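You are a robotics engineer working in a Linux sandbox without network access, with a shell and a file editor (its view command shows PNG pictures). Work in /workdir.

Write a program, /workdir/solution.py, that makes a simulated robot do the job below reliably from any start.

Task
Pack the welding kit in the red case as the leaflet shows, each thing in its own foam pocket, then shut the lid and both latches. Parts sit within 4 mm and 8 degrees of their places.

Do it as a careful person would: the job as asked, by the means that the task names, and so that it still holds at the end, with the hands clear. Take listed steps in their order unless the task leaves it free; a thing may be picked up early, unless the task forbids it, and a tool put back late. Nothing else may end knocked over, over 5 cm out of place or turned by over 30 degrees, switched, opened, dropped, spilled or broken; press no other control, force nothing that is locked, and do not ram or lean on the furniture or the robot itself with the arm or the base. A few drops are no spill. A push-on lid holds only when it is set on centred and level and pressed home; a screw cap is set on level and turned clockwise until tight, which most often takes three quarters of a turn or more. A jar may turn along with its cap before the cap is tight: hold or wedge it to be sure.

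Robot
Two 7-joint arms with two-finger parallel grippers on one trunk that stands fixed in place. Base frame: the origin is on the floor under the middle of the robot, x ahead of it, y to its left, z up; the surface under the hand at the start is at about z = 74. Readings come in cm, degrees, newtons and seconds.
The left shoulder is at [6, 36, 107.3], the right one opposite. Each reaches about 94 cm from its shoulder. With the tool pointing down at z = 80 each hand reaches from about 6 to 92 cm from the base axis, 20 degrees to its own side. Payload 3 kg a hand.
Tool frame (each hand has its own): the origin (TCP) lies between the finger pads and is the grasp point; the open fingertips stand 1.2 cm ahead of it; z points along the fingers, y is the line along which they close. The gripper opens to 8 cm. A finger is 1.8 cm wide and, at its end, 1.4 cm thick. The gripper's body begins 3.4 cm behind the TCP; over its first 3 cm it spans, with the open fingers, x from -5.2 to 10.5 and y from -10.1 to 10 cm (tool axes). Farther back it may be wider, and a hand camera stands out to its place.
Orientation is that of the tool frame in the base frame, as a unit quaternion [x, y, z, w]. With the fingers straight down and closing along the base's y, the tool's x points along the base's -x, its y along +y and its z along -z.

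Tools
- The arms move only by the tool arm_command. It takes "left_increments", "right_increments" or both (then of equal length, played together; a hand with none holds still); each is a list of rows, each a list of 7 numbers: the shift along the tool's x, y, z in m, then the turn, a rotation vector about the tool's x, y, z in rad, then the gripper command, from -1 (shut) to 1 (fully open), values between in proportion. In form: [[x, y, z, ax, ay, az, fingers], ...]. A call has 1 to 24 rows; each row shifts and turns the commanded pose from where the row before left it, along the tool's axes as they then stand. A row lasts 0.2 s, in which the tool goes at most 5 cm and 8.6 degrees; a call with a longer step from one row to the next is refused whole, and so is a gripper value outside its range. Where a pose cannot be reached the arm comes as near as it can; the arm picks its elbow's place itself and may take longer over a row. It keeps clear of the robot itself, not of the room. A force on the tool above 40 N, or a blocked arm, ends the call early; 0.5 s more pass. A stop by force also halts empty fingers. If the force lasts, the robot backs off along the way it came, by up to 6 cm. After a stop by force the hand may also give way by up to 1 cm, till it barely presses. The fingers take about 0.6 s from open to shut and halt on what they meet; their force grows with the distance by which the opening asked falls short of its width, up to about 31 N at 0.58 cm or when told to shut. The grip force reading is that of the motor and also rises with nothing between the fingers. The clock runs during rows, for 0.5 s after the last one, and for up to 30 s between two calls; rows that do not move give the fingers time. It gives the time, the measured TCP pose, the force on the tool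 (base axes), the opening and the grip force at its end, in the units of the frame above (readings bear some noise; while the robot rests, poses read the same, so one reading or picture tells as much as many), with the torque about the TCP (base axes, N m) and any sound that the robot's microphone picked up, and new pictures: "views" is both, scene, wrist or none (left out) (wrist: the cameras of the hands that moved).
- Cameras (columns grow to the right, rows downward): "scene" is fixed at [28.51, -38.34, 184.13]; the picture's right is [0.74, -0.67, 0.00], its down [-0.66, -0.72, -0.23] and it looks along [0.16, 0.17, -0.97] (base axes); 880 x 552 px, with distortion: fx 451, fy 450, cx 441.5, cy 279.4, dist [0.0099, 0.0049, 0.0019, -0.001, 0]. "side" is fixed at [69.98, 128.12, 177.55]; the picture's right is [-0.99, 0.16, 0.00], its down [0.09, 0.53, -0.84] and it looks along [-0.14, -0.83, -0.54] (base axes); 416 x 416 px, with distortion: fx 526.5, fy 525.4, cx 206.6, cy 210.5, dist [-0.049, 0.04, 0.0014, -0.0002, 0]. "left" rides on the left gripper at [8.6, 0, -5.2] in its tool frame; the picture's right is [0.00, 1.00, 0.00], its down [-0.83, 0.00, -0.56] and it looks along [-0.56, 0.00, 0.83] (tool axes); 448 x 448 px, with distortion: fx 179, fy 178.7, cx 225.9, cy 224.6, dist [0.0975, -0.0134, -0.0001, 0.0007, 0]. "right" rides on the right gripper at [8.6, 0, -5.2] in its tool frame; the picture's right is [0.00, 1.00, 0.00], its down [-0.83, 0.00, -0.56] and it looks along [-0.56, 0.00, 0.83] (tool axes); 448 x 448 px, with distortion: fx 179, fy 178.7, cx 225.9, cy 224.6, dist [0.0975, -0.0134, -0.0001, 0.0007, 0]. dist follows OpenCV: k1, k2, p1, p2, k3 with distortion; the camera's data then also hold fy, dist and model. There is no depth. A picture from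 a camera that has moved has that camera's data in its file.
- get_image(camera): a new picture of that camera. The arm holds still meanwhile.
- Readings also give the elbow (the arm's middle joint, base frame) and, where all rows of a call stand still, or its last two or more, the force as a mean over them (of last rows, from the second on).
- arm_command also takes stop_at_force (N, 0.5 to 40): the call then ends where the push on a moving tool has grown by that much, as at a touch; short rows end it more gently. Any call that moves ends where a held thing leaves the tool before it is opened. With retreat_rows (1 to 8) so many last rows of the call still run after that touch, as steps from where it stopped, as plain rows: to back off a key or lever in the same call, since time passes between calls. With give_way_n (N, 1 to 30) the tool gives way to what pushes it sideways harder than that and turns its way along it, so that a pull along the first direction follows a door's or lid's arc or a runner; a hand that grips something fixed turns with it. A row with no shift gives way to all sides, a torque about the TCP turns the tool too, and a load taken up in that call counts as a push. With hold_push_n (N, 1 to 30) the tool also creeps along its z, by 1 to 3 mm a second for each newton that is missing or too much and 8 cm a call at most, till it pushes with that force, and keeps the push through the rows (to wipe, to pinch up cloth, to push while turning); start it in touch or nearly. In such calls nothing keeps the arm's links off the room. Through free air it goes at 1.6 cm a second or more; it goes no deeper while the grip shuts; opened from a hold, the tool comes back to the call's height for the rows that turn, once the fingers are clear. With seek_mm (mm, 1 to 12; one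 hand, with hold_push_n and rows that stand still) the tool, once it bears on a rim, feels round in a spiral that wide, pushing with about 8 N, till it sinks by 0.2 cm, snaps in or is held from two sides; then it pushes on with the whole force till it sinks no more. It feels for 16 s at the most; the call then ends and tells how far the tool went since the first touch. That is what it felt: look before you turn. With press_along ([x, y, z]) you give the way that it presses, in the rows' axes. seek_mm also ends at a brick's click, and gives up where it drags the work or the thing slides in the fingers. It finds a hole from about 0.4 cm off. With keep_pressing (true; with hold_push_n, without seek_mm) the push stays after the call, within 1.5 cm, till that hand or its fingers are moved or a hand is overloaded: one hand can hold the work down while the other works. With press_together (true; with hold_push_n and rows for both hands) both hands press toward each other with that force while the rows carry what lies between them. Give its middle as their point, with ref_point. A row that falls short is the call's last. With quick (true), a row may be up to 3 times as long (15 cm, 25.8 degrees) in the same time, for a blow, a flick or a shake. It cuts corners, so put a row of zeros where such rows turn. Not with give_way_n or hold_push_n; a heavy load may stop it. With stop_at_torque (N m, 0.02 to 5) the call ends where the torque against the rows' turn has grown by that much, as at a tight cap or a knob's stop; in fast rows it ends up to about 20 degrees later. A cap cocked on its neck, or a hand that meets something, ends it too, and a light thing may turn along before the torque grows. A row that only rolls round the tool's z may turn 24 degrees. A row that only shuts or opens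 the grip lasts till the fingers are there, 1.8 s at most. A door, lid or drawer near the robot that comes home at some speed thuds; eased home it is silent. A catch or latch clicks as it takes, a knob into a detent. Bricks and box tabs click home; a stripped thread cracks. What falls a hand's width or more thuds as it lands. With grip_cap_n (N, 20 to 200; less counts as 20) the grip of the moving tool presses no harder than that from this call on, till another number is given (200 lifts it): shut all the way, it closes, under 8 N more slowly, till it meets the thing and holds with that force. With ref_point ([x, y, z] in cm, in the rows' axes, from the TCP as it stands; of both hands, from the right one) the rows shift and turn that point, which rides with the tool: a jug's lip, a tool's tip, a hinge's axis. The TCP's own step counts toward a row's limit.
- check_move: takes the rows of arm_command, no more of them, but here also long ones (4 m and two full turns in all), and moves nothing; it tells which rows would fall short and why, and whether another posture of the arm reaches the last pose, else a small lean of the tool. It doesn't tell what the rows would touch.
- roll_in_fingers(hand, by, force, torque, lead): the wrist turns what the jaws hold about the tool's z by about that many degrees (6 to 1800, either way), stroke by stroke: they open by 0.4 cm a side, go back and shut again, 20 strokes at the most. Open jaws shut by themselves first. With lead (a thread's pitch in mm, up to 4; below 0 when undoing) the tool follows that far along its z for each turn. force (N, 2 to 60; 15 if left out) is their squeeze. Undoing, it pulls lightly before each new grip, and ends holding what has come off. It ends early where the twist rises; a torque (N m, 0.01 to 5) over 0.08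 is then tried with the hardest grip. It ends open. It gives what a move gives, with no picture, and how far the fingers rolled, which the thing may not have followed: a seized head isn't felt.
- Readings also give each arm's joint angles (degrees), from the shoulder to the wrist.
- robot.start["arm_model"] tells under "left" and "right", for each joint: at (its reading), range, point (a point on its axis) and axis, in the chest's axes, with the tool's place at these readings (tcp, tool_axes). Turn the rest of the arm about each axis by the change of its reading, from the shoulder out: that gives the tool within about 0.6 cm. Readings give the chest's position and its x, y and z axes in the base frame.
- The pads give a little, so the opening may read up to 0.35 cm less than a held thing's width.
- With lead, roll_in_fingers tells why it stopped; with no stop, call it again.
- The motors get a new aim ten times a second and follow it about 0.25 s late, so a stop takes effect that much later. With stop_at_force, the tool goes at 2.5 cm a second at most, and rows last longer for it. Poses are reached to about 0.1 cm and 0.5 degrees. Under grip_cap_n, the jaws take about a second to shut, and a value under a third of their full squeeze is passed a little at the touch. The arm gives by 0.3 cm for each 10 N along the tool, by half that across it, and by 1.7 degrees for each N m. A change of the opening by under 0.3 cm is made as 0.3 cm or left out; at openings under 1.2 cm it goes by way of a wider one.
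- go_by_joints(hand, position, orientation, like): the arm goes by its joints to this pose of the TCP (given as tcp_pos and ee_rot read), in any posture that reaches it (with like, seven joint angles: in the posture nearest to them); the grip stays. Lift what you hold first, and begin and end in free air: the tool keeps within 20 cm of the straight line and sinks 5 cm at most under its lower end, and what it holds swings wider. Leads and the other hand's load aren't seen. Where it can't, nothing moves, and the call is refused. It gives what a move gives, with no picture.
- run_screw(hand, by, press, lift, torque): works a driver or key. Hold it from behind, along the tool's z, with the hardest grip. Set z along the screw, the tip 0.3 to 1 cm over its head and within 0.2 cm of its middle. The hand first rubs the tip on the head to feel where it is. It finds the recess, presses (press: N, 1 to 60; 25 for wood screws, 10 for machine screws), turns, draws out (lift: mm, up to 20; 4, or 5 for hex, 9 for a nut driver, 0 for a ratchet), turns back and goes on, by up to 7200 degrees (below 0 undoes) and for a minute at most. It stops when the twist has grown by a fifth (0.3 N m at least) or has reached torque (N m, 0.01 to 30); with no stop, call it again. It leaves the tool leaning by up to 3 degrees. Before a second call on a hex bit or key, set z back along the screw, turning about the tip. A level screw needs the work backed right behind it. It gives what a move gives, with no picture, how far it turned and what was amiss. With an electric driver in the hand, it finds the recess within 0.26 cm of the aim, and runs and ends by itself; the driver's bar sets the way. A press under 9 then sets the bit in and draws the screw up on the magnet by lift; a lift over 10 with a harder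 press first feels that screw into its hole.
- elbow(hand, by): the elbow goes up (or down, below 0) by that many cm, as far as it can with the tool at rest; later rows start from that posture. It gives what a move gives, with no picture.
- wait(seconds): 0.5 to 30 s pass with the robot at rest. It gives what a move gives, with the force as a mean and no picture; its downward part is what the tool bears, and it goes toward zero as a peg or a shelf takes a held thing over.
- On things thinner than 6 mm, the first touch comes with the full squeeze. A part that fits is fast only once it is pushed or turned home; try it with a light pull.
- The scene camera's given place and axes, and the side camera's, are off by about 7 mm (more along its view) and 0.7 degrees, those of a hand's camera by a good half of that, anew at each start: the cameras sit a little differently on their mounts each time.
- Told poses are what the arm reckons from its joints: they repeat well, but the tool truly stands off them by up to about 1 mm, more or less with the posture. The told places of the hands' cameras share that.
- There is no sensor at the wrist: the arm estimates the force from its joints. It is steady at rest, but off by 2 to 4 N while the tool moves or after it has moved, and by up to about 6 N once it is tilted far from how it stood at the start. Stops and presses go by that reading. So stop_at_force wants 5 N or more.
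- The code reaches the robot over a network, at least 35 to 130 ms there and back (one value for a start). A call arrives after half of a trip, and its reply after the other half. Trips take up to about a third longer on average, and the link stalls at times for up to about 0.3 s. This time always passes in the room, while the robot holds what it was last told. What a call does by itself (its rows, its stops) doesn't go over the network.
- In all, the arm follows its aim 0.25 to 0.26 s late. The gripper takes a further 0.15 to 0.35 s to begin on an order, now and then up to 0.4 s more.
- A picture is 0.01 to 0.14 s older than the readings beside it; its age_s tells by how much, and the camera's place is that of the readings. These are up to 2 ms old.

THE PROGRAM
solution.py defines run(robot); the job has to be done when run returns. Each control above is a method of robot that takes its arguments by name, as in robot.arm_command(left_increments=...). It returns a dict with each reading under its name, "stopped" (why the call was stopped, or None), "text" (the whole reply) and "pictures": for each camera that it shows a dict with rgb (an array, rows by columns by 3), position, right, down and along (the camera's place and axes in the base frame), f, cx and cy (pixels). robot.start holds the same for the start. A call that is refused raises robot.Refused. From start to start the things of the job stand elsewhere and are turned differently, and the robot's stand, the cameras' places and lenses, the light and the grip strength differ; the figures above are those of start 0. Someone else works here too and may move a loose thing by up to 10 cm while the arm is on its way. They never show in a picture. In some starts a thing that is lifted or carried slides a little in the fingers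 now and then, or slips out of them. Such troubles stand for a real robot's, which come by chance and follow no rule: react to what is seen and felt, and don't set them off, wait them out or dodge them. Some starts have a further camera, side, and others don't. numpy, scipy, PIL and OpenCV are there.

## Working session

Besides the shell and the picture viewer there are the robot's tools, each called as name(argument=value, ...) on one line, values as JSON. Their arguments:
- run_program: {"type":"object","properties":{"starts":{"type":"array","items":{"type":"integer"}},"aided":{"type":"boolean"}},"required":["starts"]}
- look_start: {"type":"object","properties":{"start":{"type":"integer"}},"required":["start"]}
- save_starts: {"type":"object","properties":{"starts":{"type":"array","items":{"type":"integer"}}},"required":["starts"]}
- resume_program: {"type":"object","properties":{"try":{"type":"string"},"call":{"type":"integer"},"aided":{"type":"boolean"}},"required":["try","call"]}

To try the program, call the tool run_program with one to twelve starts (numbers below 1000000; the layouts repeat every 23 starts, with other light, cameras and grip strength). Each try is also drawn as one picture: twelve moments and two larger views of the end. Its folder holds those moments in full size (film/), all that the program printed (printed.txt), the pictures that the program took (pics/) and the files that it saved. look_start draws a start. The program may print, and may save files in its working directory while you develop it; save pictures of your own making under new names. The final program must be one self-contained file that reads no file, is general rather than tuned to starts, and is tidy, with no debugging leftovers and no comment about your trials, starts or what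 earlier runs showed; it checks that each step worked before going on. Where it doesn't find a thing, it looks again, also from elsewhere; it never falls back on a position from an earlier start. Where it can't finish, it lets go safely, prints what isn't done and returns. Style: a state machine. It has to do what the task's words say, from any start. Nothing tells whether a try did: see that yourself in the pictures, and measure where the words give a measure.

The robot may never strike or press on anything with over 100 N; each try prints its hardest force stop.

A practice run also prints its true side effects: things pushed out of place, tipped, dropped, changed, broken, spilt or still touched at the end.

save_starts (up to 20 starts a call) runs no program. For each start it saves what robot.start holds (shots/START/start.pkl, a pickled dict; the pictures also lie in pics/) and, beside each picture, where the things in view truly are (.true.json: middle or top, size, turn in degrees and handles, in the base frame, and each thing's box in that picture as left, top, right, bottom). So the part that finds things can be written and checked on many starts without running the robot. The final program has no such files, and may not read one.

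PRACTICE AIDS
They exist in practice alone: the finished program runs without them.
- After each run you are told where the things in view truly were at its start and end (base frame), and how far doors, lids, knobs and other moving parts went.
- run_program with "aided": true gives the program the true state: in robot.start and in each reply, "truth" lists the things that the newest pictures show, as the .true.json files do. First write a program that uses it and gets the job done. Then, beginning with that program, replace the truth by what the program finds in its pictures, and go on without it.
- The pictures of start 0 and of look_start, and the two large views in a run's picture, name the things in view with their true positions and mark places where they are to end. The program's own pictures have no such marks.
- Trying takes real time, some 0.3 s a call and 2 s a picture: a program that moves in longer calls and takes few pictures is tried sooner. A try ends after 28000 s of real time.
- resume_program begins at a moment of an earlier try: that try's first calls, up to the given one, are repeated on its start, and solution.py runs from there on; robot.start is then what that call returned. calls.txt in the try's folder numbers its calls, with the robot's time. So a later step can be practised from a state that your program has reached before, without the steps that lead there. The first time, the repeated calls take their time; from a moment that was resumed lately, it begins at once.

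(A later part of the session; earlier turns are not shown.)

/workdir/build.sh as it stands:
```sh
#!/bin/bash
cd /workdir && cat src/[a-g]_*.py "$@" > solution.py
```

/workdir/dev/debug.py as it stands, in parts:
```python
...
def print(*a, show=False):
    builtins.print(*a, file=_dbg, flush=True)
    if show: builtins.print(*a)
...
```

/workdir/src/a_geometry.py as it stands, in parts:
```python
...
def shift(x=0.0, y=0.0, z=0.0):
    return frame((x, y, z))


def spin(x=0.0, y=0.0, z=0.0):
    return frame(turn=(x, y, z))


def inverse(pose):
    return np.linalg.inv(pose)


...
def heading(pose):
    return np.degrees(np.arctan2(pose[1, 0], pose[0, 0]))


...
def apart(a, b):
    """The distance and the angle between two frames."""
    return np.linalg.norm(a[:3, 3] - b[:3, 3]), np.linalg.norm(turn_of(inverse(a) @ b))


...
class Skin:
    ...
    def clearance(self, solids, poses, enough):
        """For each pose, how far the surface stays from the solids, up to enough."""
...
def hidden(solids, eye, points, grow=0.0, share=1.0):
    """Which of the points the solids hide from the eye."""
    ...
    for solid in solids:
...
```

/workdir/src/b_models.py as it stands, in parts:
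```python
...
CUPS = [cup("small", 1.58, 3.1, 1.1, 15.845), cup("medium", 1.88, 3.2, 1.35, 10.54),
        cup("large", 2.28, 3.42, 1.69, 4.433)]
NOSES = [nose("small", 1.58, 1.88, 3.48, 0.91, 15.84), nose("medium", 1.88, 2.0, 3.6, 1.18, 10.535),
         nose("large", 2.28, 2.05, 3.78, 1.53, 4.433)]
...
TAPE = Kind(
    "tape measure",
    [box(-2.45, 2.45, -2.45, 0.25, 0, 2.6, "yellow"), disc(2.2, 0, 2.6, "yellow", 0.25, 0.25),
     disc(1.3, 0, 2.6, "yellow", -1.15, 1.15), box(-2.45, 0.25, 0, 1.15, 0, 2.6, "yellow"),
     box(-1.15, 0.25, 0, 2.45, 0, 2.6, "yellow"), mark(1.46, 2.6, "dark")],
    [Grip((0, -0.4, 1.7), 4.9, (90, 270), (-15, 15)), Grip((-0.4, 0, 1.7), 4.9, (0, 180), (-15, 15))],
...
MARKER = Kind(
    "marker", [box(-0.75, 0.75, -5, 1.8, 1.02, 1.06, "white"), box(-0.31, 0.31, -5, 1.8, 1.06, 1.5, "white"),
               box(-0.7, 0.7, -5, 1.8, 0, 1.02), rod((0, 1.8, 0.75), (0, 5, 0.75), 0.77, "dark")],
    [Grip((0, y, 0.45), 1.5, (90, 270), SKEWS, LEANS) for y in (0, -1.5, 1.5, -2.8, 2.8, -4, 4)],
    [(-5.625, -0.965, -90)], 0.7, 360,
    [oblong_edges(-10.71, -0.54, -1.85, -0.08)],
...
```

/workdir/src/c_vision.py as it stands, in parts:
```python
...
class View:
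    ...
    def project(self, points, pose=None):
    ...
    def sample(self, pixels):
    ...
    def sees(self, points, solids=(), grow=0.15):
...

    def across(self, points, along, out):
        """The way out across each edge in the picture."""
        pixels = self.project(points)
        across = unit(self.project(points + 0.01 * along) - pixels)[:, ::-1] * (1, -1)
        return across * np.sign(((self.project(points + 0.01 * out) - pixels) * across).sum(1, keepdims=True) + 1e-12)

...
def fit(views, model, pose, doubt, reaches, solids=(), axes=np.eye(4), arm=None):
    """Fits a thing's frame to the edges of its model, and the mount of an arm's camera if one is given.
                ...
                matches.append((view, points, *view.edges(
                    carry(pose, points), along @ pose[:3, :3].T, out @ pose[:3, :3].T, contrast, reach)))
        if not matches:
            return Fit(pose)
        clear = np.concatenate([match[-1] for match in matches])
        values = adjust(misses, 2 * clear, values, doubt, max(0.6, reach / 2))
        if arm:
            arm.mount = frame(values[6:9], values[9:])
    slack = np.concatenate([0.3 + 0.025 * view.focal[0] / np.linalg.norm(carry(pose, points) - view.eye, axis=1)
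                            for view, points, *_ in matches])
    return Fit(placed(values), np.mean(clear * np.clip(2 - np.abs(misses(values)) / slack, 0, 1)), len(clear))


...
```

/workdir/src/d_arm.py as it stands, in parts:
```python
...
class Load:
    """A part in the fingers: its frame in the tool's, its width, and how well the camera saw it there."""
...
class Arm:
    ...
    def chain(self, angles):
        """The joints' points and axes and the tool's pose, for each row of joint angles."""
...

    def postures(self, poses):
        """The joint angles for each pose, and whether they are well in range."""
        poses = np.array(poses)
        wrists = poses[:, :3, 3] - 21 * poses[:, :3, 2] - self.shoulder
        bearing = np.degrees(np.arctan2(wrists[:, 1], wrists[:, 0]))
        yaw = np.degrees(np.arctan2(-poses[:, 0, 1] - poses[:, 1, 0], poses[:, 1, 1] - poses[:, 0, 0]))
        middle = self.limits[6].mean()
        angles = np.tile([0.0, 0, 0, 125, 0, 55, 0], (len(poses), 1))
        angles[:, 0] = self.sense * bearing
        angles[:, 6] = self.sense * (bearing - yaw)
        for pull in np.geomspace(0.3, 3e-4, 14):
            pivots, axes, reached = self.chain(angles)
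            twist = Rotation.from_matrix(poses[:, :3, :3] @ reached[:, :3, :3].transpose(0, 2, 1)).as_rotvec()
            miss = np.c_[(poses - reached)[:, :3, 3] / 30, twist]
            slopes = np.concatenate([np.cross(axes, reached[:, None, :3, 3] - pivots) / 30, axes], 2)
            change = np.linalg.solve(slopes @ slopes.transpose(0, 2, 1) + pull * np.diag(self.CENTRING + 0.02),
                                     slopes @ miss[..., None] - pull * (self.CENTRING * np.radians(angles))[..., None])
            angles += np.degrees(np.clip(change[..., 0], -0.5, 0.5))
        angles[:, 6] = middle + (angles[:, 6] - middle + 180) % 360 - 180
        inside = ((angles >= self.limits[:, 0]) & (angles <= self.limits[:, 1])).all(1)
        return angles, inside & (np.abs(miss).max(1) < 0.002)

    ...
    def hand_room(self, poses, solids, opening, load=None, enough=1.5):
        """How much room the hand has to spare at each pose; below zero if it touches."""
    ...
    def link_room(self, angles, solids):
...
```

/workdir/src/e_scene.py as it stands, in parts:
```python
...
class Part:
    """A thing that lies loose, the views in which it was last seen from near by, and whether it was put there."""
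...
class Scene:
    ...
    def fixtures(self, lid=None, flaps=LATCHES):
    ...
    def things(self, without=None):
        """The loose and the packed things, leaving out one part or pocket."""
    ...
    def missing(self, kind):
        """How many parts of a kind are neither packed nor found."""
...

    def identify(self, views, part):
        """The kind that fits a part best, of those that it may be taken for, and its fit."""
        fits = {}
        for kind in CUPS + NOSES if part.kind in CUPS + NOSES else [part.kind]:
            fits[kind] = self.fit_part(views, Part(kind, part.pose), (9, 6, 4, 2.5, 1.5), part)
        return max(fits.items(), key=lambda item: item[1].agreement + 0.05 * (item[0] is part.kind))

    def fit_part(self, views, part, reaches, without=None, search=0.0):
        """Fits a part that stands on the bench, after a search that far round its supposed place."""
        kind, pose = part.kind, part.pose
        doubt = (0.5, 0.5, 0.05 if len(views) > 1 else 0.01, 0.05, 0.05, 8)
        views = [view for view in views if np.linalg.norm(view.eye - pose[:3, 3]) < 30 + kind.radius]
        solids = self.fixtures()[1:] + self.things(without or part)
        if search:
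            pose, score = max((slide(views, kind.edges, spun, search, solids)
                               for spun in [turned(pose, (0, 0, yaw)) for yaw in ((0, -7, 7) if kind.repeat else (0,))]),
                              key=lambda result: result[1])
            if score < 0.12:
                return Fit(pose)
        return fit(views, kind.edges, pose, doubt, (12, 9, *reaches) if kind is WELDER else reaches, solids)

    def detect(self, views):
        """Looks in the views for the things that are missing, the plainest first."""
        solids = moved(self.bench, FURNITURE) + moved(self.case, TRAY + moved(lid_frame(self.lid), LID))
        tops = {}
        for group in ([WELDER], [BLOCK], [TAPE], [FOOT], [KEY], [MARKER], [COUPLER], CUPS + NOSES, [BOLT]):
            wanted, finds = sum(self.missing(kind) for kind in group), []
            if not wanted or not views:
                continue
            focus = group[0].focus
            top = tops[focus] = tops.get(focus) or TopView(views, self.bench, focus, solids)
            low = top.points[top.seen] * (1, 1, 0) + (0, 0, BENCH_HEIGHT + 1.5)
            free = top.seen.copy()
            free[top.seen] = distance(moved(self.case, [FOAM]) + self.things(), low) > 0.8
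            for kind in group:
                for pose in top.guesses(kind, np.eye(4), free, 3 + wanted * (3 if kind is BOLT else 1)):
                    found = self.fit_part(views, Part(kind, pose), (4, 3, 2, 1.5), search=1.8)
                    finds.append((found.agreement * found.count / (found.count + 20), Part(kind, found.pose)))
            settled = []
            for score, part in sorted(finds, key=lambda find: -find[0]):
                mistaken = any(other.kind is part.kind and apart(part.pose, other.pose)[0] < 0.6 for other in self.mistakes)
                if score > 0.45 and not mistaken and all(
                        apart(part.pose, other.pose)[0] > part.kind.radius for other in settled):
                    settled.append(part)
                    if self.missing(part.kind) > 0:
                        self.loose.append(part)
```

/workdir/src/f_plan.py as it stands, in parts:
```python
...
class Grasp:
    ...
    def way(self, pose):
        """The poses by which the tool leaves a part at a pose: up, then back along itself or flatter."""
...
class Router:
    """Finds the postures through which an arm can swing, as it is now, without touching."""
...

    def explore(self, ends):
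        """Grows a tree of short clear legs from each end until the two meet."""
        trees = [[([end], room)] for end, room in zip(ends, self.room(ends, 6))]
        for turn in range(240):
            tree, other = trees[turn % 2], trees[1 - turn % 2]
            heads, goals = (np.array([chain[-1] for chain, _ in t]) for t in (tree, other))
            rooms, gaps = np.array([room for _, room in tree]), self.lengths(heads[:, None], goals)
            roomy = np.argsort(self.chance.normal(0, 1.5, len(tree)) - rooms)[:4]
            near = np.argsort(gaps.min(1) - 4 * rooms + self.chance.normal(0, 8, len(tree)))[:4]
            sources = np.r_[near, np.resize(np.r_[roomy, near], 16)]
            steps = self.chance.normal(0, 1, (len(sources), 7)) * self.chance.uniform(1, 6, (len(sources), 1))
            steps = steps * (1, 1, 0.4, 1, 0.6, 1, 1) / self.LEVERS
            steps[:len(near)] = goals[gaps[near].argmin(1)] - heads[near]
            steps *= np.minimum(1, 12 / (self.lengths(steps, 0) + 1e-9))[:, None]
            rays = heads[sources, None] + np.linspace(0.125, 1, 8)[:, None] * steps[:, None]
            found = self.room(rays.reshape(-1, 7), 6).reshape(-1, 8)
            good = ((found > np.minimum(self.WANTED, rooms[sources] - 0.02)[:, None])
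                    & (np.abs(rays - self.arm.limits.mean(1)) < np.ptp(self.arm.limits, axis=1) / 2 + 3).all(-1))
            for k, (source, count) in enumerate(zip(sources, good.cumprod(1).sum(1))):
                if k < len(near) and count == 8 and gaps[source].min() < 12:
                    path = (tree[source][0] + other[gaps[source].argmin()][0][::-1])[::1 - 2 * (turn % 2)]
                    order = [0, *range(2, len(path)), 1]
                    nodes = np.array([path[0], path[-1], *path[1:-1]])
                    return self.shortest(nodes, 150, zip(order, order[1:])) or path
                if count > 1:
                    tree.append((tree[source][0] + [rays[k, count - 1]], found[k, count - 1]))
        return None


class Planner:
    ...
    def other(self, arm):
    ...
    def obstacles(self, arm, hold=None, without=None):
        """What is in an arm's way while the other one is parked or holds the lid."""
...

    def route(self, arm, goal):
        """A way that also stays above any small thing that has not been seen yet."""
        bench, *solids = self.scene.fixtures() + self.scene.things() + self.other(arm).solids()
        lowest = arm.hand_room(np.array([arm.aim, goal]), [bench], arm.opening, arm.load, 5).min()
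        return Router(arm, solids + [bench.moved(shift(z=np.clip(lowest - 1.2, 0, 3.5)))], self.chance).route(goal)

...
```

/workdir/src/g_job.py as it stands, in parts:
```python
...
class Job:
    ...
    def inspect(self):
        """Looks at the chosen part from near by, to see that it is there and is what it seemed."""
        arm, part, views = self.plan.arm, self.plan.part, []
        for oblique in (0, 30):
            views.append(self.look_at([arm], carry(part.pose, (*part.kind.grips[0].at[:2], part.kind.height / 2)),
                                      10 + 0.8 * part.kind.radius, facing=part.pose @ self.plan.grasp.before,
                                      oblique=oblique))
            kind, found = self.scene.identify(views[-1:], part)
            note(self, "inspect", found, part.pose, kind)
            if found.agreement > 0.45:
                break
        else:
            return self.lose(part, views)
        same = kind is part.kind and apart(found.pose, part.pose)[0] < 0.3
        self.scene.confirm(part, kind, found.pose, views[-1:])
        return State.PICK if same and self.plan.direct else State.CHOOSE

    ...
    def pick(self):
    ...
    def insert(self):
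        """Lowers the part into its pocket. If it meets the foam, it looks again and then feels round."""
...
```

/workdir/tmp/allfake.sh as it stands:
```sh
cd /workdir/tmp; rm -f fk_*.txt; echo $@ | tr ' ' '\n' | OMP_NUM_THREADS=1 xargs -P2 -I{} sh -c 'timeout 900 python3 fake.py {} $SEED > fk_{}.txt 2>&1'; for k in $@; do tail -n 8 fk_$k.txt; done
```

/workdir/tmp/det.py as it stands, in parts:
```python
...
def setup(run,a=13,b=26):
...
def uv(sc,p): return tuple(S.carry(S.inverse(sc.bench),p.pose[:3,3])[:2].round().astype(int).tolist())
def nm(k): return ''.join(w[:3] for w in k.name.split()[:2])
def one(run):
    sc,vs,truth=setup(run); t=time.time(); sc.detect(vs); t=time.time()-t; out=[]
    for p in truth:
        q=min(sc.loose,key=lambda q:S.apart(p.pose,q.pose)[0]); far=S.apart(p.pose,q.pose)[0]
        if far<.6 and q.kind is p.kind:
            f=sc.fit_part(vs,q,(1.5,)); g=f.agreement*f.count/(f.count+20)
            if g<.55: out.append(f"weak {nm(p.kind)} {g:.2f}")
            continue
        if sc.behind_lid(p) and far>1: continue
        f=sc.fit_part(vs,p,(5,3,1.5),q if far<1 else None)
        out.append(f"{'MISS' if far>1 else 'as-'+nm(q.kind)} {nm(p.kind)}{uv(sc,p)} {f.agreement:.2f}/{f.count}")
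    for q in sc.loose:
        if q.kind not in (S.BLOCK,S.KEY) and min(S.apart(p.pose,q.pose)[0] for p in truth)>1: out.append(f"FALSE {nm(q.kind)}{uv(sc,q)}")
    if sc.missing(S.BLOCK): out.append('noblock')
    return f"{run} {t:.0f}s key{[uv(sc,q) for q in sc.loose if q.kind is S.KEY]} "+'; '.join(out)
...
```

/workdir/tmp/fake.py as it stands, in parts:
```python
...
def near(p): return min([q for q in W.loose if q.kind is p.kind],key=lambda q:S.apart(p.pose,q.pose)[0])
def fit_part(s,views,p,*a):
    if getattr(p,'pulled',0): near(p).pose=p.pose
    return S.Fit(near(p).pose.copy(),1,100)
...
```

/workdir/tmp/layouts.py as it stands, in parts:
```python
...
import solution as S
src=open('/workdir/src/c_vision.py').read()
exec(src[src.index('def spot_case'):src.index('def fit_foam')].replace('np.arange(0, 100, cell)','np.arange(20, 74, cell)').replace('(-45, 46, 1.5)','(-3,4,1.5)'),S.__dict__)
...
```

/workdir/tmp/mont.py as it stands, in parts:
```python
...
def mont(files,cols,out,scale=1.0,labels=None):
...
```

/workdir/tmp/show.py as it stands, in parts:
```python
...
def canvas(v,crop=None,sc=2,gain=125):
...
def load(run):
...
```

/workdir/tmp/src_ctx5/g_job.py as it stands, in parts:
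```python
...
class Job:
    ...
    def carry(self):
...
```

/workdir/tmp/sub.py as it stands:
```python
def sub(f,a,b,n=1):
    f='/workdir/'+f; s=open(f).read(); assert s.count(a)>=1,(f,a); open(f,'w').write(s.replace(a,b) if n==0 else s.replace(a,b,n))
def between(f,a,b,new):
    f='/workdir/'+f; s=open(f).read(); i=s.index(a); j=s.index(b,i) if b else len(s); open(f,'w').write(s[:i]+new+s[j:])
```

View /workdir/tmp/a.png

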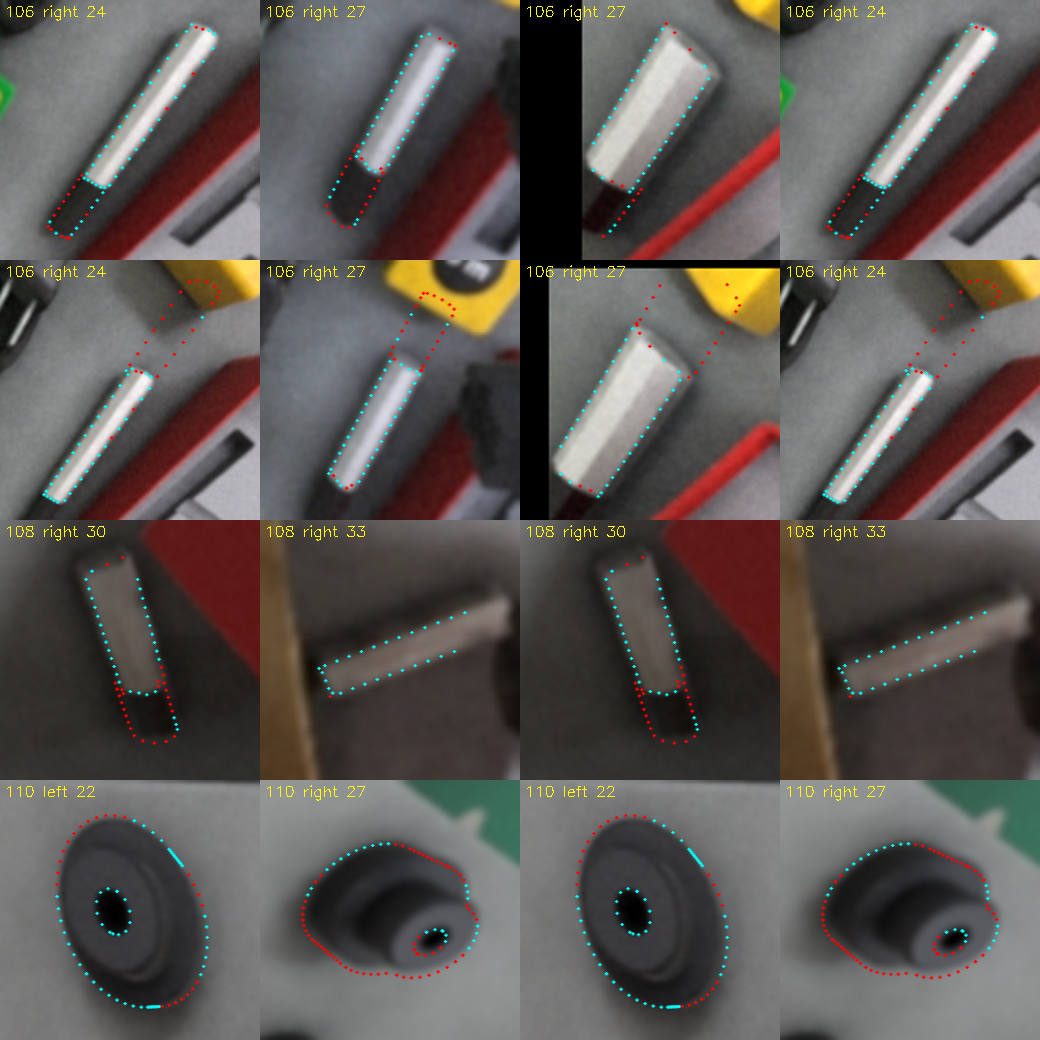

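```bash
cd /workdir; python3 - <<'E'
import sys; sys.path.insert(0,'tmp')
from sub import *
sub('src/c_vision.py','''    slack = np.concatenate([0.3 + 0.025 * view.focal[0]''','''    play = 0.025 if len({view.arm for view in views}) == 1 else 0.06
    slack = np.concatenate([0.3 + play * view.focal[0]''')
sub('src/c_vision.py','''    def across(self''','''    def light(self, points, solids):
        """How light it is where these points show; not a number if they are hidden."""
        points = points[self.sees(points, solids)]
        return np.median(self.sample(self.project(points[None]))) if len(points) else np.nan

    def across(self''')
between('src/e_scene.py',"    def identify(","    def fit_part(",'''    def identify(self, view, part):
        """The kind that fits a part best, of those that it may be taken for, and its fit."""
        pose, fits = part.pose, {}
        if part.kind is MARKER:
            other_way, cap = pose @ shift(y=-3.2) @ spin(z=180), np.linspace((0, 2.3, 1.2), (0, 4.5, 1.2), 6)
            solids = self.fixtures()[1:] + self.things(part)
            if view.light(carry(other_way, cap), solids) < 0.8 * view.light(carry(pose, cap), solids):
                pose = other_way
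        for kind in CUPS + NOSES if part.kind in CUPS + NOSES else [part.kind]:
            turns = (0, 90, 180, 270) if kind is TAPE else (0,)
            fits[kind] = max((self.fit_part([view], Part(kind, pose @ spin(z=turn)), (6, 4, 2.5, 1.5), part, 0.8)
                              for turn in turns), key=lambda found: found.agreement)
        return max(fits.items(), key=lambda item: item[1].agreement + 0.05 * (item[0] is part.kind))

''')
sub('src/g_job.py',"self.scene.identify(views[-1:], part)","self.scene.identify(views[-1], part)")
between('src/e_scene.py',"            settled = []","\0" if False else None,'''            settled = []
            for score, part in sorted(finds, key=lambda find: -find[0]):
                mistaken = any(other.kind is part.kind and apart(part.pose, other.pose)[0] < 0.6 for other in self.mistakes)
                room = part.kind.skin.clearance(self.fixtures()[1:] + settled, part.pose[None], 1)[0]
                if score > 0.4 and room > -0.25 and not mistaken:
                    settled += part.solids
                    if self.missing(part.kind) > 0:
                        self.loose.append(part)
''')
sub('tmp/det.py',"            if g<.55:","            if p.kind.repeat and abs((S.heading(S.inverse(p.pose)@q.pose)+p.kind.repeat/2)%p.kind.repeat-p.kind.repeat/2)>4: out.append(f'YAW {nm(p.kind)} {S.heading(S.inverse(p.pose)@q.pose):.0f}')\n            if g<.55:")
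E
./build.sh dev/debug.py; OMP_NUM_THREADS=1 python3 tmp/det.py 020 015; cd tmp;  python3 t43.py "[('015_start106','larcup',(-19,45))]"
```

```text
020:0 26s key[(21,-28)] 
020:12 25s key[] weak mednos 0.51
020:5 27s key[(18,-25)] 
015:100 31s key[(21,-32)] 
015:101 32s key[(21,-17)] 
015:102 30s key[] weak mednos 0.51
015:103 28s key[(19,-14)] MISS bol(-17,35) 0.62/179; weak bol 0.00
015:104 28s key[] 
015:105 29s key[(20,-28)] MISS bol(-4,34) 0.68/346; weak bol 0.00
015:106 29s key[(24,-22)] MISS larcup(-19,45) 0.72/98; weak bol 0.53; weak bol 0.50; MISS mar(-4,-22) 0.41/79; FALSE mar(-7,-23)
015:107 28s key[] 
015:108 28s key[(18,-30)] weak bol 0.52; weak bol 0.44; weak tapmea 0.52; weak mar 0.52
015:109 25s key[(24,-28)] weak bol 0.52
015:110 29s key[(22,-22)] weak bol 0.51; weak bol 0.48; weak stafoo 0.51; weak tapmea 0.52
015:111 27s key[(19,-34)] weak bol 0.40
015_start106 larcup ['#0 0.8,61>0.3,61:0.34/107']
```

```bash
cd /workdir; python3 - <<'E'
import sys; sys.path.insert(0,'tmp')
from sub import *
between('src/e_scene.py',"            settled = []",None,'''            settled = []
            for score, part in sorted(finds, key=lambda find: -find[0]):
                mistaken = any(other.kind is part.kind and apart(part.pose, other.pose)[0] < 0.6 for other in self.mistakes)
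                taken = any(apart(part.pose, other.pose)[0] < part.kind.radius for other in settled)
                room = part.kind.skin.clearance(self.fixtures()[1:], part.pose[None], 1)[0]
                if score > 0.4 and room > -0.25 and not mistaken and not taken:
                    settled.append(part)
                    if self.missing(part.kind) > 0:
                        self.loose.append(part)
''')
E
./build.sh dev/debug.py; cd tmp; cat > t45.py <<'E'
from det import *
ims=[]
for run in ('020_start12','020_start0','020_start5'):
    sc,vs,truth=setup(run,13,34); sc.detect(vs[:13]); n=len(sc.loose); sc.lid=12
    for grp in (vs[14:17],vs[18:21]):
        sc.detect(grp); print(run,[(nm(p.kind),uv(sc,p),round(sc.fit_part(grp,p,(1.5,)).agreement,2)) for p in sc.loose[n:]]); n=len(sc.loose)
        if run!='020_start0': ims+=[canvas(v,None,.8,170)[0] for v in grp]
    print([k.name for k in S.KIT if sc.missing(k)])
mont(ims,3,'a.png')
E
python3 t45.py
```

```text
020_start12 [('key', (20, -8), np.float64(0.76)), ('medcup', (19, 12), np.float64(0.81))]
020_start12 []
[]
020_start0 [('stafoo', (16, 15), np.float64(0.88))]
020_start0 []
[]
020_start5 [('stafoo', (19, 18), np.float64(0.67)), ('mar', (27, -9), np.float64(0.79))]
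020_start5 []
[]
```

View /workdir/tmp/a.png

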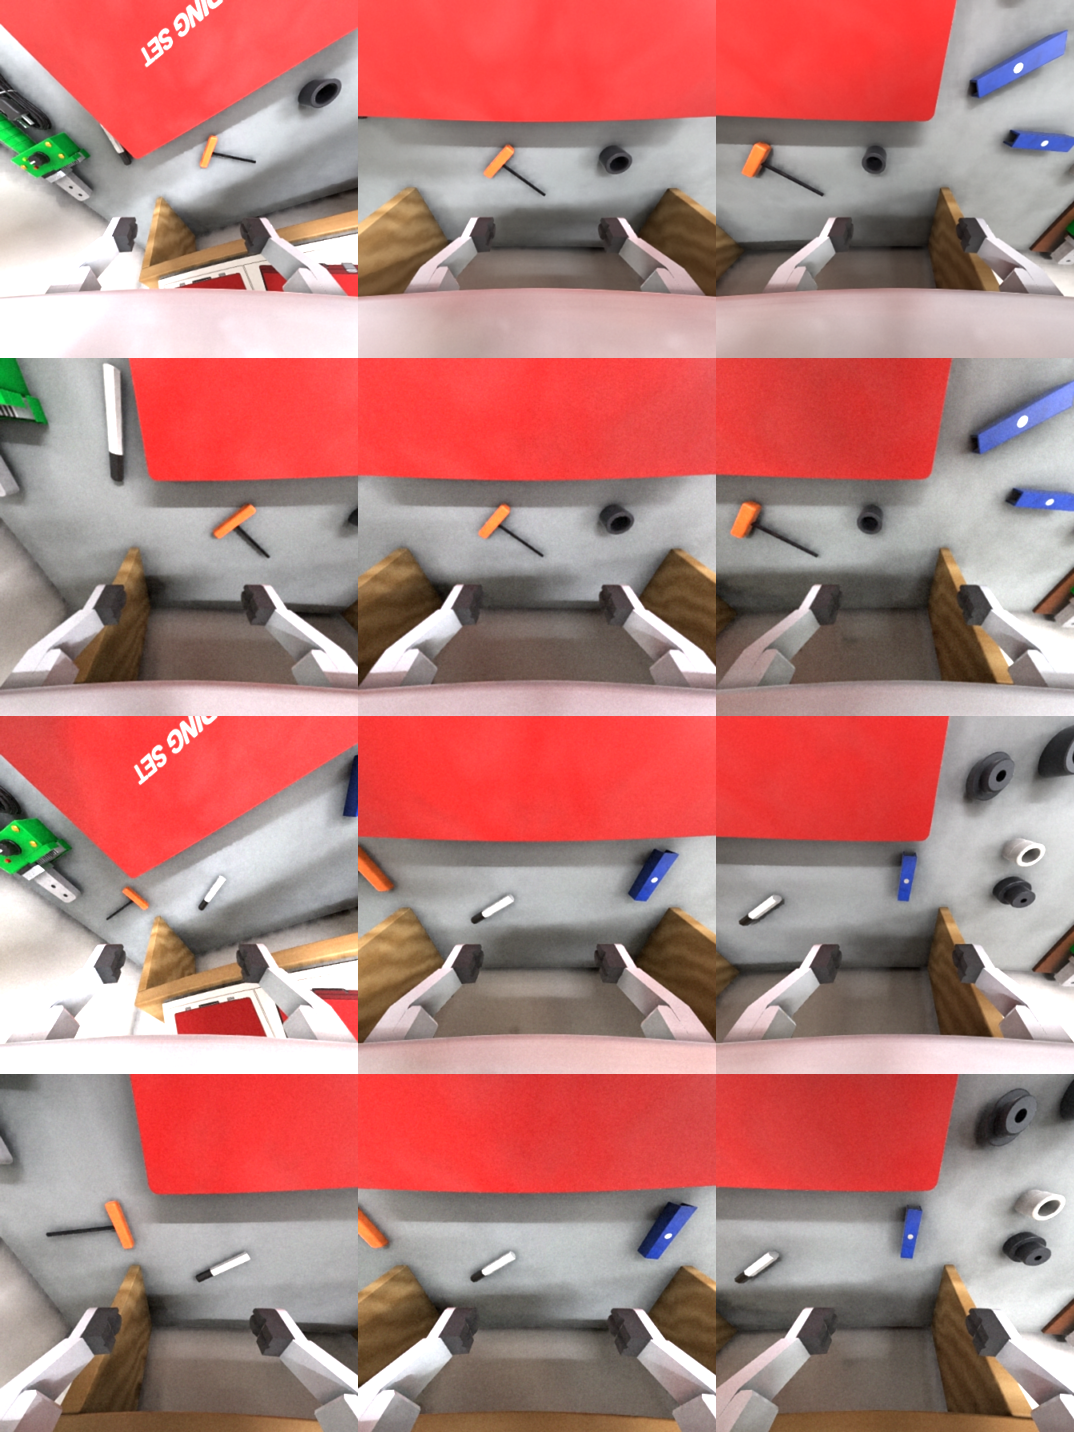

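```bash
cd /workdir/tmp; cat > when.py <<'E'
import sys,pickle,numpy as np
"""when did things move, by the truth of the logged looks"""
for run in sys.argv[1:]:
    d=pickle.load(open(f'/workdir/runs/{run}/log.pkl','rb')); seen={}; inv=np.linalg.inv(d['case'])
    for n,e in enumerate(d['log']):
        for t in e['truth'] or []:
            key=(t['name'],tuple(np.round(t['centre'],0)))
            c=np.array(t['centre']); known=[k for k in seen if k[0]==t['name'] and np.linalg.norm(seen[k]-c)<.4]
            if not known:
                seen[key+(n,)]=c; u=(inv@np.r_[c,1])[:3]
                if n>30 and c[2]<78 and not (abs(u[0])<11.5 and abs(u[1])<19 and t['tilt']<3) and not (e['load'] and e['load'][0] in t['name']): print(run,f"#{n} {e['time']:.0f}s",t['name'],u.round(1),'tilt',t['tilt'])
E
python3 when.py 020_start0 020_start12 | head -14; grep -n "call\|SEARCH:\|RECOVER" ../runs/020_start0/debug.txt | cut -c1-140 | tail -22
```

```text
020_start0 #35 268s finished welder with tied flex [ -7.3 -38.3   0.7] tilt 0
020_start0 #111 1004s die bolt [-19.   12.4  -1.7] tilt 82
020_start12 #133 1077s small cup die [-5.4 25.5 -0.1] tilt 0
020_start12 #133 1077s large cup die [-18.7   6.3  -0.5] tilt 0
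020_start12 #133 1077s die bolt [-6.2 30.8 -1.7] tilt 82
020_start12 #133 1077s blue stand foot [ 7.7 31.9 -1.1] tilt 0
020_start12 #134 1086s medium nose die [-16.2  27.   -0.4] tilt 0
64:SEARCH: the latch is not between the fingers
65:[800s cpu91 call410] RECOVER 
67:[814s cpu91 call418] CHOOSE woodenblo(-11,38,0) tapemeasu(-15,-24,-109) standfoot(12,24,150) key(21,-28,10) marker(5,-26,112) coupler(0,4
68:[814s cpu91 call418] SEARCH 
70:      call482 arm_command [] stopped in row 19 (right hand): the held thing left the tool; the commanded pose is now the measured one
71:SEARCH: the right arm did not get through (stopped in row 19 (right hand): the held thing left the tool; the commanded pose is now the me
72:[921s cpu100 call482] RECOVER 
73:      call483 arm_command ['heard: thud'] None
74:[936s cpu100 call491] CHOOSE woodenblo(-11,38,0) tapemeasu(-15,-24,-109) standfoot(12,24,150) key(21,-28,10) marker(5,-26,112) coupler(0,
75:[936s cpu100 call491] SEARCH 
76:      call502 arm_command ['heard: thud'] stopped in row 16 (left hand): the held thing left the tool; the commanded pose is now the meas
77:SEARCH: the left arm did not get through (stopped in row 16 (left hand): the held thing left the tool; the commanded pose is now the meas
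78:[959s cpu100 call502] RECOVER 
79:[975s cpu101 call512] CHOOSE woodenblo(-11,38,0) tapemeasu(-15,-24,-109) standfoot(12,24,150) key(21,-28,10) marker(5,-26,112) coupler(0,
80:[975s cpu101 call512] SEARCH 
81:SEARCH: the latch is not between the fingers
82:[990s cpu101 call520] RECOVER 
83:[1004s cpu101 call528] CHOOSE woodenblo(-11,38,0) tapemeasu(-15,-24,-109) standfoot(12,24,150) key(21,-28,10) marker(5,-26,112) coupler(0
84:[1004s cpu101 call528] SEARCH 
85:SEARCH: the latch is not between the fingers
86:[1020s cpu102 call537] RECOVER 
87:[1036s cpu102 call547] CHOOSE woodenblo(-11,38,0) tapemeasu(-15,-24,-109) standfoot(12,24,150) key(21,-28,10) marker(5,-26,112) coupler(0
```

```bash
cd /workdir
sed -i 's/def fit_part(s,views,p,\*a):/def fit_part(s,views,p,*a,**kw):/' tmp/fake.py; rm -f tmp/fake/route_*; timeout 570 bash tmp/allfake.sh 14 19; ls tmp/fake/*.pkl
```

```text
L14 t1440 cpu187 swings289 lid6 set3 The kit is packed, the lid shut and both latches closed.
      !! explore left None 7 [array([27., 18.,  3.]), array([18., 32.,  6.])]
    SET_DOWN: the left arm has no clear way
      !! explore left None 7 [array([27., 18.,  3.]), array([-9., 46., 51.])]
    RECOVER: the left arm has no clear way
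      !! explore left None 7 [array([27., 18.,  3.]), array([-9., 46., 51.])]
    RECOVER: the left arm has no clear way
      !! explore left None 7 [array([27., 18.,  3.]), array([-9., 46., 51.])]
L19 t1344 cpu97 swings255 lid6 set4 The kit is packed, the lid shut and both latches closed.
      !! explore right 3 0 [array([ -5., -34.,  18.]), array([  4., -34.,   7.])]
      !! explore right 7 3 [array([ 16., -11.,   7.]), array([ 24., -10.,   2.])]
      !! explore right None 15 [array([ 24., -10.,   2.]), array([  7., -31.,   5.])]
    SET_DOWN: the right arm has no clear way
      !! explore right 5 5 [array([ 24., -10.,   2.]), array([-13., -21.,  51.])]
      !! explore left 4 1 [array([11., 40.,  6.]), array([ -2., -11.,   7.])]
      !! explore right 3 0 [array([-13., -21.,  51.]), array([16., 10.,  7.])]
tmp/fake/route_14_383.pkl
tmp/fake/route_19_377.pkl
tmp/fake/route_19_387.pkl
```

```bash
cd /workdir/tmp; grep -n -B6 -m1 "no clear way" fake/14/debug.txt | cut -c1-170; grep -n -B7 -m1 "no clear way" fake/19/debug.txt | cut -c1-170; cat > t46.py <<'E'
from feas import *
import glob
def case(f):
    k,side,aim,angles,opening,width,load,solids,e=pickle.load(open(f,'rb'))
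    sc,arms,pl=setup(k); a=[x for x in arms if x.side==side][0]; a.aim=a.pose=aim; a.angles=angles; a.opening=opening; a.width=width
    if load: a.load=S.Load([kd for kd in S.KIT if kd.name==load[0]][0],load[1],load[2])
    return sc,a,solids,e
if __name__=='__main__':
  for f in sorted(glob.glob('fake/route_*.pkl')):
    sc,a,solids,e=case(f); print(f,a.side,a.load and a.load.kind.name)
    for q in e:
        P=a.chain(q[None])[2]; rs=[(min(a.hand_room(P,[s],max(a.opening,a.width),a.load,3)[0],a.link_room(q[None],[s])[0]),n) for n,s in enumerate(solids)]
        print('  ',S.carry(S.inverse(sc.case),P[0,:3,3]),'z',P[0,:3,2],'x',P[0,:3,0],q.round(),[(round(r,2),tuple(S.carry(S.inverse(sc.case),solids[n].pose[:3,3]).round().tolist())) for r,n in sorted(rs)[:4]])
E
python3 t46.py | sed 's/np.float64//g'
```

```text
185-[922s cpu104 call378] CHOOSE standfoot(28,18,130)
186-[922s cpu107 call378] PICK stand foot [27.9 18. ] left yaw-172 slant52 skew58 open6.8 lid12.0  
187-   #-1 hover 1.00 n100 d[0. 0. 0.] r[0. 0. 0.] z74.00
188-   #-1 last 1.00 n100 d[0. 0. 0.] r[0. 0. 0.] z74.00
189-[931s cpu107 call383] SET_DOWN 
190-  !! explore left None 7 [array([27., 18.,  3.]), array([18., 32.,  6.])]
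191:SET_DOWN: the left arm has no clear way
169-[933s cpu43 call376] CHOOSE standfoot(18,40,175) standfoot(24,10,0) key(19,-34,28) marker(24,-11,6)
170-[933s cpu49 call376] PICK marker [ 24.4 -11.2] right yaw-132 slant28 skew48 open5.8 lid12.0  
171-  !! explore right 7 3 [array([ 16., -11.,   7.]), array([ 24., -10.,   2.])]
172-   #-1 hover 1.00 n100 d[0. 0. 0.] r[0. 0. 0.] z74.00
173-   #-1 last 1.00 n100 d[0. 0. 0.] r[0. 0. 0.] z74.00
174-[960s cpu52 call387] SET_DOWN 
175-  !! explore right None 15 [array([ 24., -10.,   2.]), array([  7., -31.,   5.])]
176:SET_DOWN: the right arm has no clear way
fake/route_14_383.pkl left stand foot
   [26.7 17.8  3.2] z [ 0.8  0.1 -0.6] x [0.6 0.1 0.8] [  28.   49.   -6.   93. -108.   23.  -46.] [((0.54), (37.0, 0.0, 17.0)), ((0.91), (38.0, -1.0, 29.0)), ((1.2), (13.0, 52.0, -2.0)), ((1.37), (37.0, 25.0, 8.0))]
   [-8.9 46.3 51.1] z [ 0. -0. -1.] x [-1. -0. -0.] [ -0. -41.   0. 126.  -0.  95.  -0.] [((3.0), (37.0, 0.0, 17.0)), ((3.0), (37.0, -25.0, 8.0)), ((3.0), (37.0, 25.0, 8.0)), ((3.0), (38.0, -1.0, 29.0))]
fake/route_19_377.pkl right None
   [ 15.8 -11.2   7.4] z [-0.  0. -1.] x [ 1.  0. -0.] [   9.   31.   -0.  112.   -0.   37. -171.] [((1.76), (37.0, 0.0, 17.0)), ((2.81), (12.0, -0.0, 3.0)), ((2.81), (1.0, 0.0, 7.0)), ((3.0), (37.0, -25.0, 8.0))]
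   [ 23.8 -10.2   2.1] z [ 0.3  0.3 -0.9] x [0.6 0.7 0.5] [  1.  46.  10. 102.  45.  16.  97.] [((0.9), (1.0, 0.0, 7.0)), ((0.9), (12.0, -0.0, 3.0)), ((1.13), (37.0, -25.0, 8.0)), ((1.2), (13.0, 52.0, -3.0))]
fake/route_19_387.pkl right marker
   [ 23.8 -10.2   2.1] z [ 0.3  0.3 -0.9] x [0.6 0.7 0.5] [  1.  46.  10. 102.  45.  16.  97.] [((0.9), (1.0, 0.0, 7.0)), ((0.9), (12.0, -0.0, 3.0)), ((1.13), (37.0, -25.0, 8.0)), ((1.2), (13.0, 52.0, -3.0))]
   [-13.2 -21.3  51.1] z [ 0. -0. -1.] x [-1. -0. -0.] [  0. -41.  -0. 126.   0.  95.  -0.] [((3.0), (37.0, 0.0, 17.0)), ((3.0), (37.0, -25.0, 8.0)), ((3.0), (37.0, 25.0, 8.0)), ((3.0), (38.0, -1.0, 29.0))]
```

```bash
cd /workdir/tmp; cat > mkroutes.py <<'E'
from feas import *
def one(a):
    k,seed=a; sc,arms,pl=setup(k,seed); out=[]; pl.whim=2.0*bool(seed)
    for a in arms: a.aim=a.pose=a.parking; a.angles=a.postures([a.parking])[0][0]
    for pocket in S.POCKETS:
        p=[p for p in sc.loose if p.kind is pocket.kind]
        if not p: continue
        p=p[0]; u,v,_=S.carry(S.inverse(sc.case),p.pose[:3,3])
        if u>14 and abs(v)<34 and (not seed or p.kind is S.KEY or u>23):
            pk=pl.pick(p,pocket)
            if pk: out.append((k,seed,p.kind.name,pk.arm.side,pk.grasp.way(p.pose)[2],pk.opening,None if pk.pull is not None else (S.inverse(pk.grasp.after),pk.grasp.width),pl.obstacles(pk.arm,pk.hold,p),p.solids,p.pose,p.pose@pk.grasp.before))
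        sc.loose.remove(p); sc.packed[pocket]=pocket.pose
    return out
if __name__=='__main__':
    from multiprocessing import Pool
    with Pool(2) as P: R=sum(P.map(one,[(k,s) for s in (0,1) for k in range(23)],1),[])
    pickle.dump(R,open('routes.pkl','wb')); print(len(R))
E
time OMP_NUM_THREADS=1 timeout 570 python3 mkroutes.py
```

```text
137
real	4m22.511s
user	7m30.826s
sys	0m53.687s
```

```bash
cd /workdir; python3 - <<'E'
import sys; sys.path.insert(0,'tmp')
from sub import *
sub('src/d_arm.py','''    def postures(self, poses):''','''    def slopes(self, angles):
        """The tool's pose, and how each joint shifts it (in units of 30 cm) and turns it."""
        pivots, axes, poses = self.chain(angles)
        return poses, np.concatenate([np.cross(axes, poses[:, None, :3, 3] - pivots) / 30, axes], 2)

    def postures(self, poses):''')
sub('src/d_arm.py',"            pivots, axes, reached = self.chain(angles)\n","            reached, slopes = self.slopes(angles)\n")
sub('src/d_arm.py',"            slopes = np.concatenate([np.cross(axes, reached[:, None, :3, 3] - pivots) / 30, axes], 2)\n","")
sub('src/f_plan.py','''            steps = self.chance.normal(0, 1, (len(sources), 7)) * self.chance.uniform(1, 6, (len(sources), 1))
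            steps = steps * (1, 1, 0.4, 1, 0.6, 1, 1) / self.LEVERS
''','''            steps = self.random_steps(heads[sources])
''')
sub('src/f_plan.py','''    def explore(self, ends):''','''    def random_steps(self, angles):
        """For each posture a step of the joints that shifts and turns the tool about a few axes."""
        shape = (len(angles), 6)
        twists = self.chance.normal(0, 1, shape) * (self.chance.random(shape) < (0.6, 0.5, 0.6, 0.25, 0.25, 0.25))
        twists *= self.chance.uniform(1, 5, (len(angles), 1)) * (2, 2, 2, 4, 4, 6)
        return (twists[:, None] @ np.linalg.pinv(self.arm.slopes(angles)[1], 0.02))[:, 0]

    def explore(self, ends):''')
E
./build.sh dev/debug.py; cd tmp; cat > routes.py <<'E'
from feas import *
R=pickle.load(open('routes.pkl','rb'))
def one(n):
    k,seed,name,side,hover,opening,load,solids,own,pose,at=R[n]; sc,arms,pl=setup(k); a=[x for x in arms if x.side==side][0]; kind=[kd for kd in S.KIT if kd.name==name][0]; out=[]
    used=[]; ex=S.Router.explore
    def e(s,*x): used.append(1); return ex(s,*x)
    S.Router.explore=e
    for way in (0,1):
        start,goal=((a.parking,hover),(hover,a.parking))[way]; a.aim=a.pose=start; a.angles=a.postures([start])[0][0]; a.opening=a.width=opening
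        if way and load: a.load=S.Load(kind,*load); a.opening=0; a.width=load[1]
        bench,*rest=solids+([] if a.load else own); t=time.process_time(); used.clear()
        pl.obstacles_now=lambda arm: [bench]+rest
        try: r=len(pl.route(a,goal))
        except S.NoWay: r='FAIL'
        out.append(f"{r}{'x'*len(used)}/{time.process_time()-t:.0f}s")
    S.Router.explore=ex
    u=S.carry(S.inverse(sc.case),hover[:3,3])
    return n,f"#{n} L{k} {name[:6]}({u[0]:.0f},{u[1]:.0f}){side[0]} "+' '.join(out)
if __name__=='__main__':
    from multiprocessing import Pool
    with Pool(2) as P: res=P.map(one,[int(a) for a in sys.argv[1:]] or range(len(R)),1)
    print(len(res),'; '.join(l for n,l in res if 'x' in l or 'FAIL' in l)); print('hard:',*[n for n,l in res if 'x' in l or 'FAIL' in l]); print('fails',sum(l.count('FAIL') for n,l in res))
E
cd ..; python3 - <<'E'
import sys; sys.path.insert(0,'tmp')
from sub import *
sub('src/f_plan.py','''    def route(self, arm, goal):
        """A way that also stays above any small thing that has not been seen yet."""
        bench, *solids = self.scene.fixtures() + self.scene.things() + self.other(arm).solids()
''','''    def obstacles_now(self, arm):
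        return self.scene.fixtures() + self.scene.things() + self.other(arm).solids()

    def route(self, arm, goal):
        """A way that also stays above any small thing that has not been seen yet."""
        bench, *solids = self.obstacles_now(arm)
''')
sub('src/f_plan.py','''        solids = self.scene.fixtures() + self.scene.things() + self.other(arm).solids()
        return poses[arm.room(poses, solids, arm.width, arm.load).argmax()]''','''        return poses[arm.room(poses, self.obstacles_now(arm), arm.width, arm.load).argmax()]''')
E
./build.sh dev/debug.py; cd tmp; time OMP_NUM_THREADS=1 timeout 500 python3 routes.py
```

```text
137 #2 L0 key(21,-15)r 3/0s 5x/2s; #3 L1 medium(21,10)r 5x/3s 4x/2s; #4 L1 stand (23,-8)r 4/0s 4x/5s; #11 L3 tape m(26,-12)r 5x/5s 26x/6s; #12 L3 stand (26,4)r FAILx/13s FAILx/12s; #14 L4 marker(26,-0)r 5x/1s 4x/1s; #18 L5 marker(26,-9)r FAILx/15s FAILx/13s; #19 L5 stand (19,18)l 3/0s 4x/2s; #21 L6 stand (19,14)l 5/0s 5x/2s; #24 L7 large (19,13)l 3/0s 4x/2s; #26 L7 marker(32,-8)r 28x/16s FAILx/20s; #32 L9 key(22,-16)r 5x/2s 25x/5s; #37 L10 key(25,2)r FAILx/15s FAILx/15s; #39 L11 stand (20,11)r 5x/3s 4x/1s; #40 L11 key(20,-14)r 3/0s 4x/3s; #41 L12 medium(19,12)l 3/0s 5x/1s; #43 L13 small (25,15)r 41x/8s 30x/7s; #47 L13 marker(25,-15)r FAILx/16s FAILx/17s; #48 L13 stand (25,-2)r 4x/4s FAILx/13s; #50 L14 stand (27,18)l FAILx/13s FAILx/13s; #53 L15 stand (26,15)l 5x/8s FAILx/16s; #54 L15 key(22,2)r 4x/1s 5x/1s; #60 L17 stand (23,-1)r 4/0s 5x/2s; #61 L17 stand (20,11)l 4/0s 5x/2s; #68 L19 marker(24,-10)r FAILx/14s 24x/12s; #69 L19 stand (21,10)r 4x/2s 4x/1s; #71 L20 marker(23,-12)r 5x/2s 4x/6s; #73 L20 stand (19,6)r 4x/1s 4x/3s; #76 L21 key(23,-1)r 5x/2s 4x/1s; #80 L22 stand (18,11)r 4x/1s 5x/5s; #82 L0 key(21,10)r 3x/2s 3x/2s; #83 L1 medium(21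,10)r 5x/2s 4x/2s; #84 L1 stand (23,-8)r 4/0s 4x/4s; #88 L3 tape m(26,-12)r 5x/5s 26x/6s; #89 L3 stand (26,4)r FAILx/12s FAILx/12s; #90 L3 key(26,-5)r FAILx/14s 5x/6s; #91 L4 marker(25,-1)r 27x/4s 5x/2s; #94 L5 marker(26,-9)r FAILx/14s FAILx/14s; #95 L5 key(19,11)r 3x/1s 4x/1s; #97 L6 key(20,-8)r 4/0s 4x/1s; #99 L7 marker(31,-12)r FAILx/16s FAILx/18s; #100 L7 key(26,3)l FAILx/16s FAILx/16s; #101 L8 key(25,-10)r 5x/2s 5x/2s; #103 L9 key(27,-14)r FAILx/15s 4x/9s; #105 L10 stand (21,17)l 4/0s 5x/1s; #106 L10 key(26,-5)r 30x/8s FAILx/16s; #107 L11 stand (20,11)r 5x/3s 4x/1s; #108 L11 key(21,-14)r 3/0s 6x/1s; #109 L12 key(27,4)l 5x/7s 30x/6s; #110 L13 small (25,15)r 41x/9s 30x/7s; #112 L13 marker(25,-15)r FAILx/16s FAILx/18s; #113 L13 stand (25,-3)r FAILx/13s 28x/10s; #114 L13 key(29,-11)r FAILx/17s FAILx/18s; #115 L14 stand (25,17)l FAILx/13s 30x/5s; #116 L14 key(25,3)l 5x/13s 38x/9s; #117 L15 stand (26,15)l 5x/7s FAILx/16s; #118 L15 key(20,-11)r 4/0s 5x/4s; #119 L16 stand (25,17)l FAILx/15s FAILx/14s; #122 L17 stand (23,-1)r 4/0s 5x/2s; #123 L17 key(25,-7)r FAILx/14s FAILx/13s; #124 L18 key(20,7)r 4x/1s 4x/2s; #126 L19 marker(24,-10)r FAILx/14s 24x/13s; #129 L20 marker(23,-12)r 5x/2s 4x/7s; #131 L20 key(23,-1)r 4x/3s 3x/5s; #135 L22 marker(22,-7)r 6x/2s 5x/5s; #136 L22 key(21,1)r 4/0s FAILx/16s
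hard: 2 3 4 11 12 14 18 19 21 24 26 32 37 39 40 41 43 47 48 50 53 54 60 61 68 69 71 73 76 80 82 83 84 88 89 90 91 94 95 97 99 100 101 103 105 106 107 108 109 110 112 113 114 115 116 117 118 119 122 123 124 126 129 131 135 136
fails 38
real	7m46.461s
user	14m41.727s
sys	0m13.651s
```

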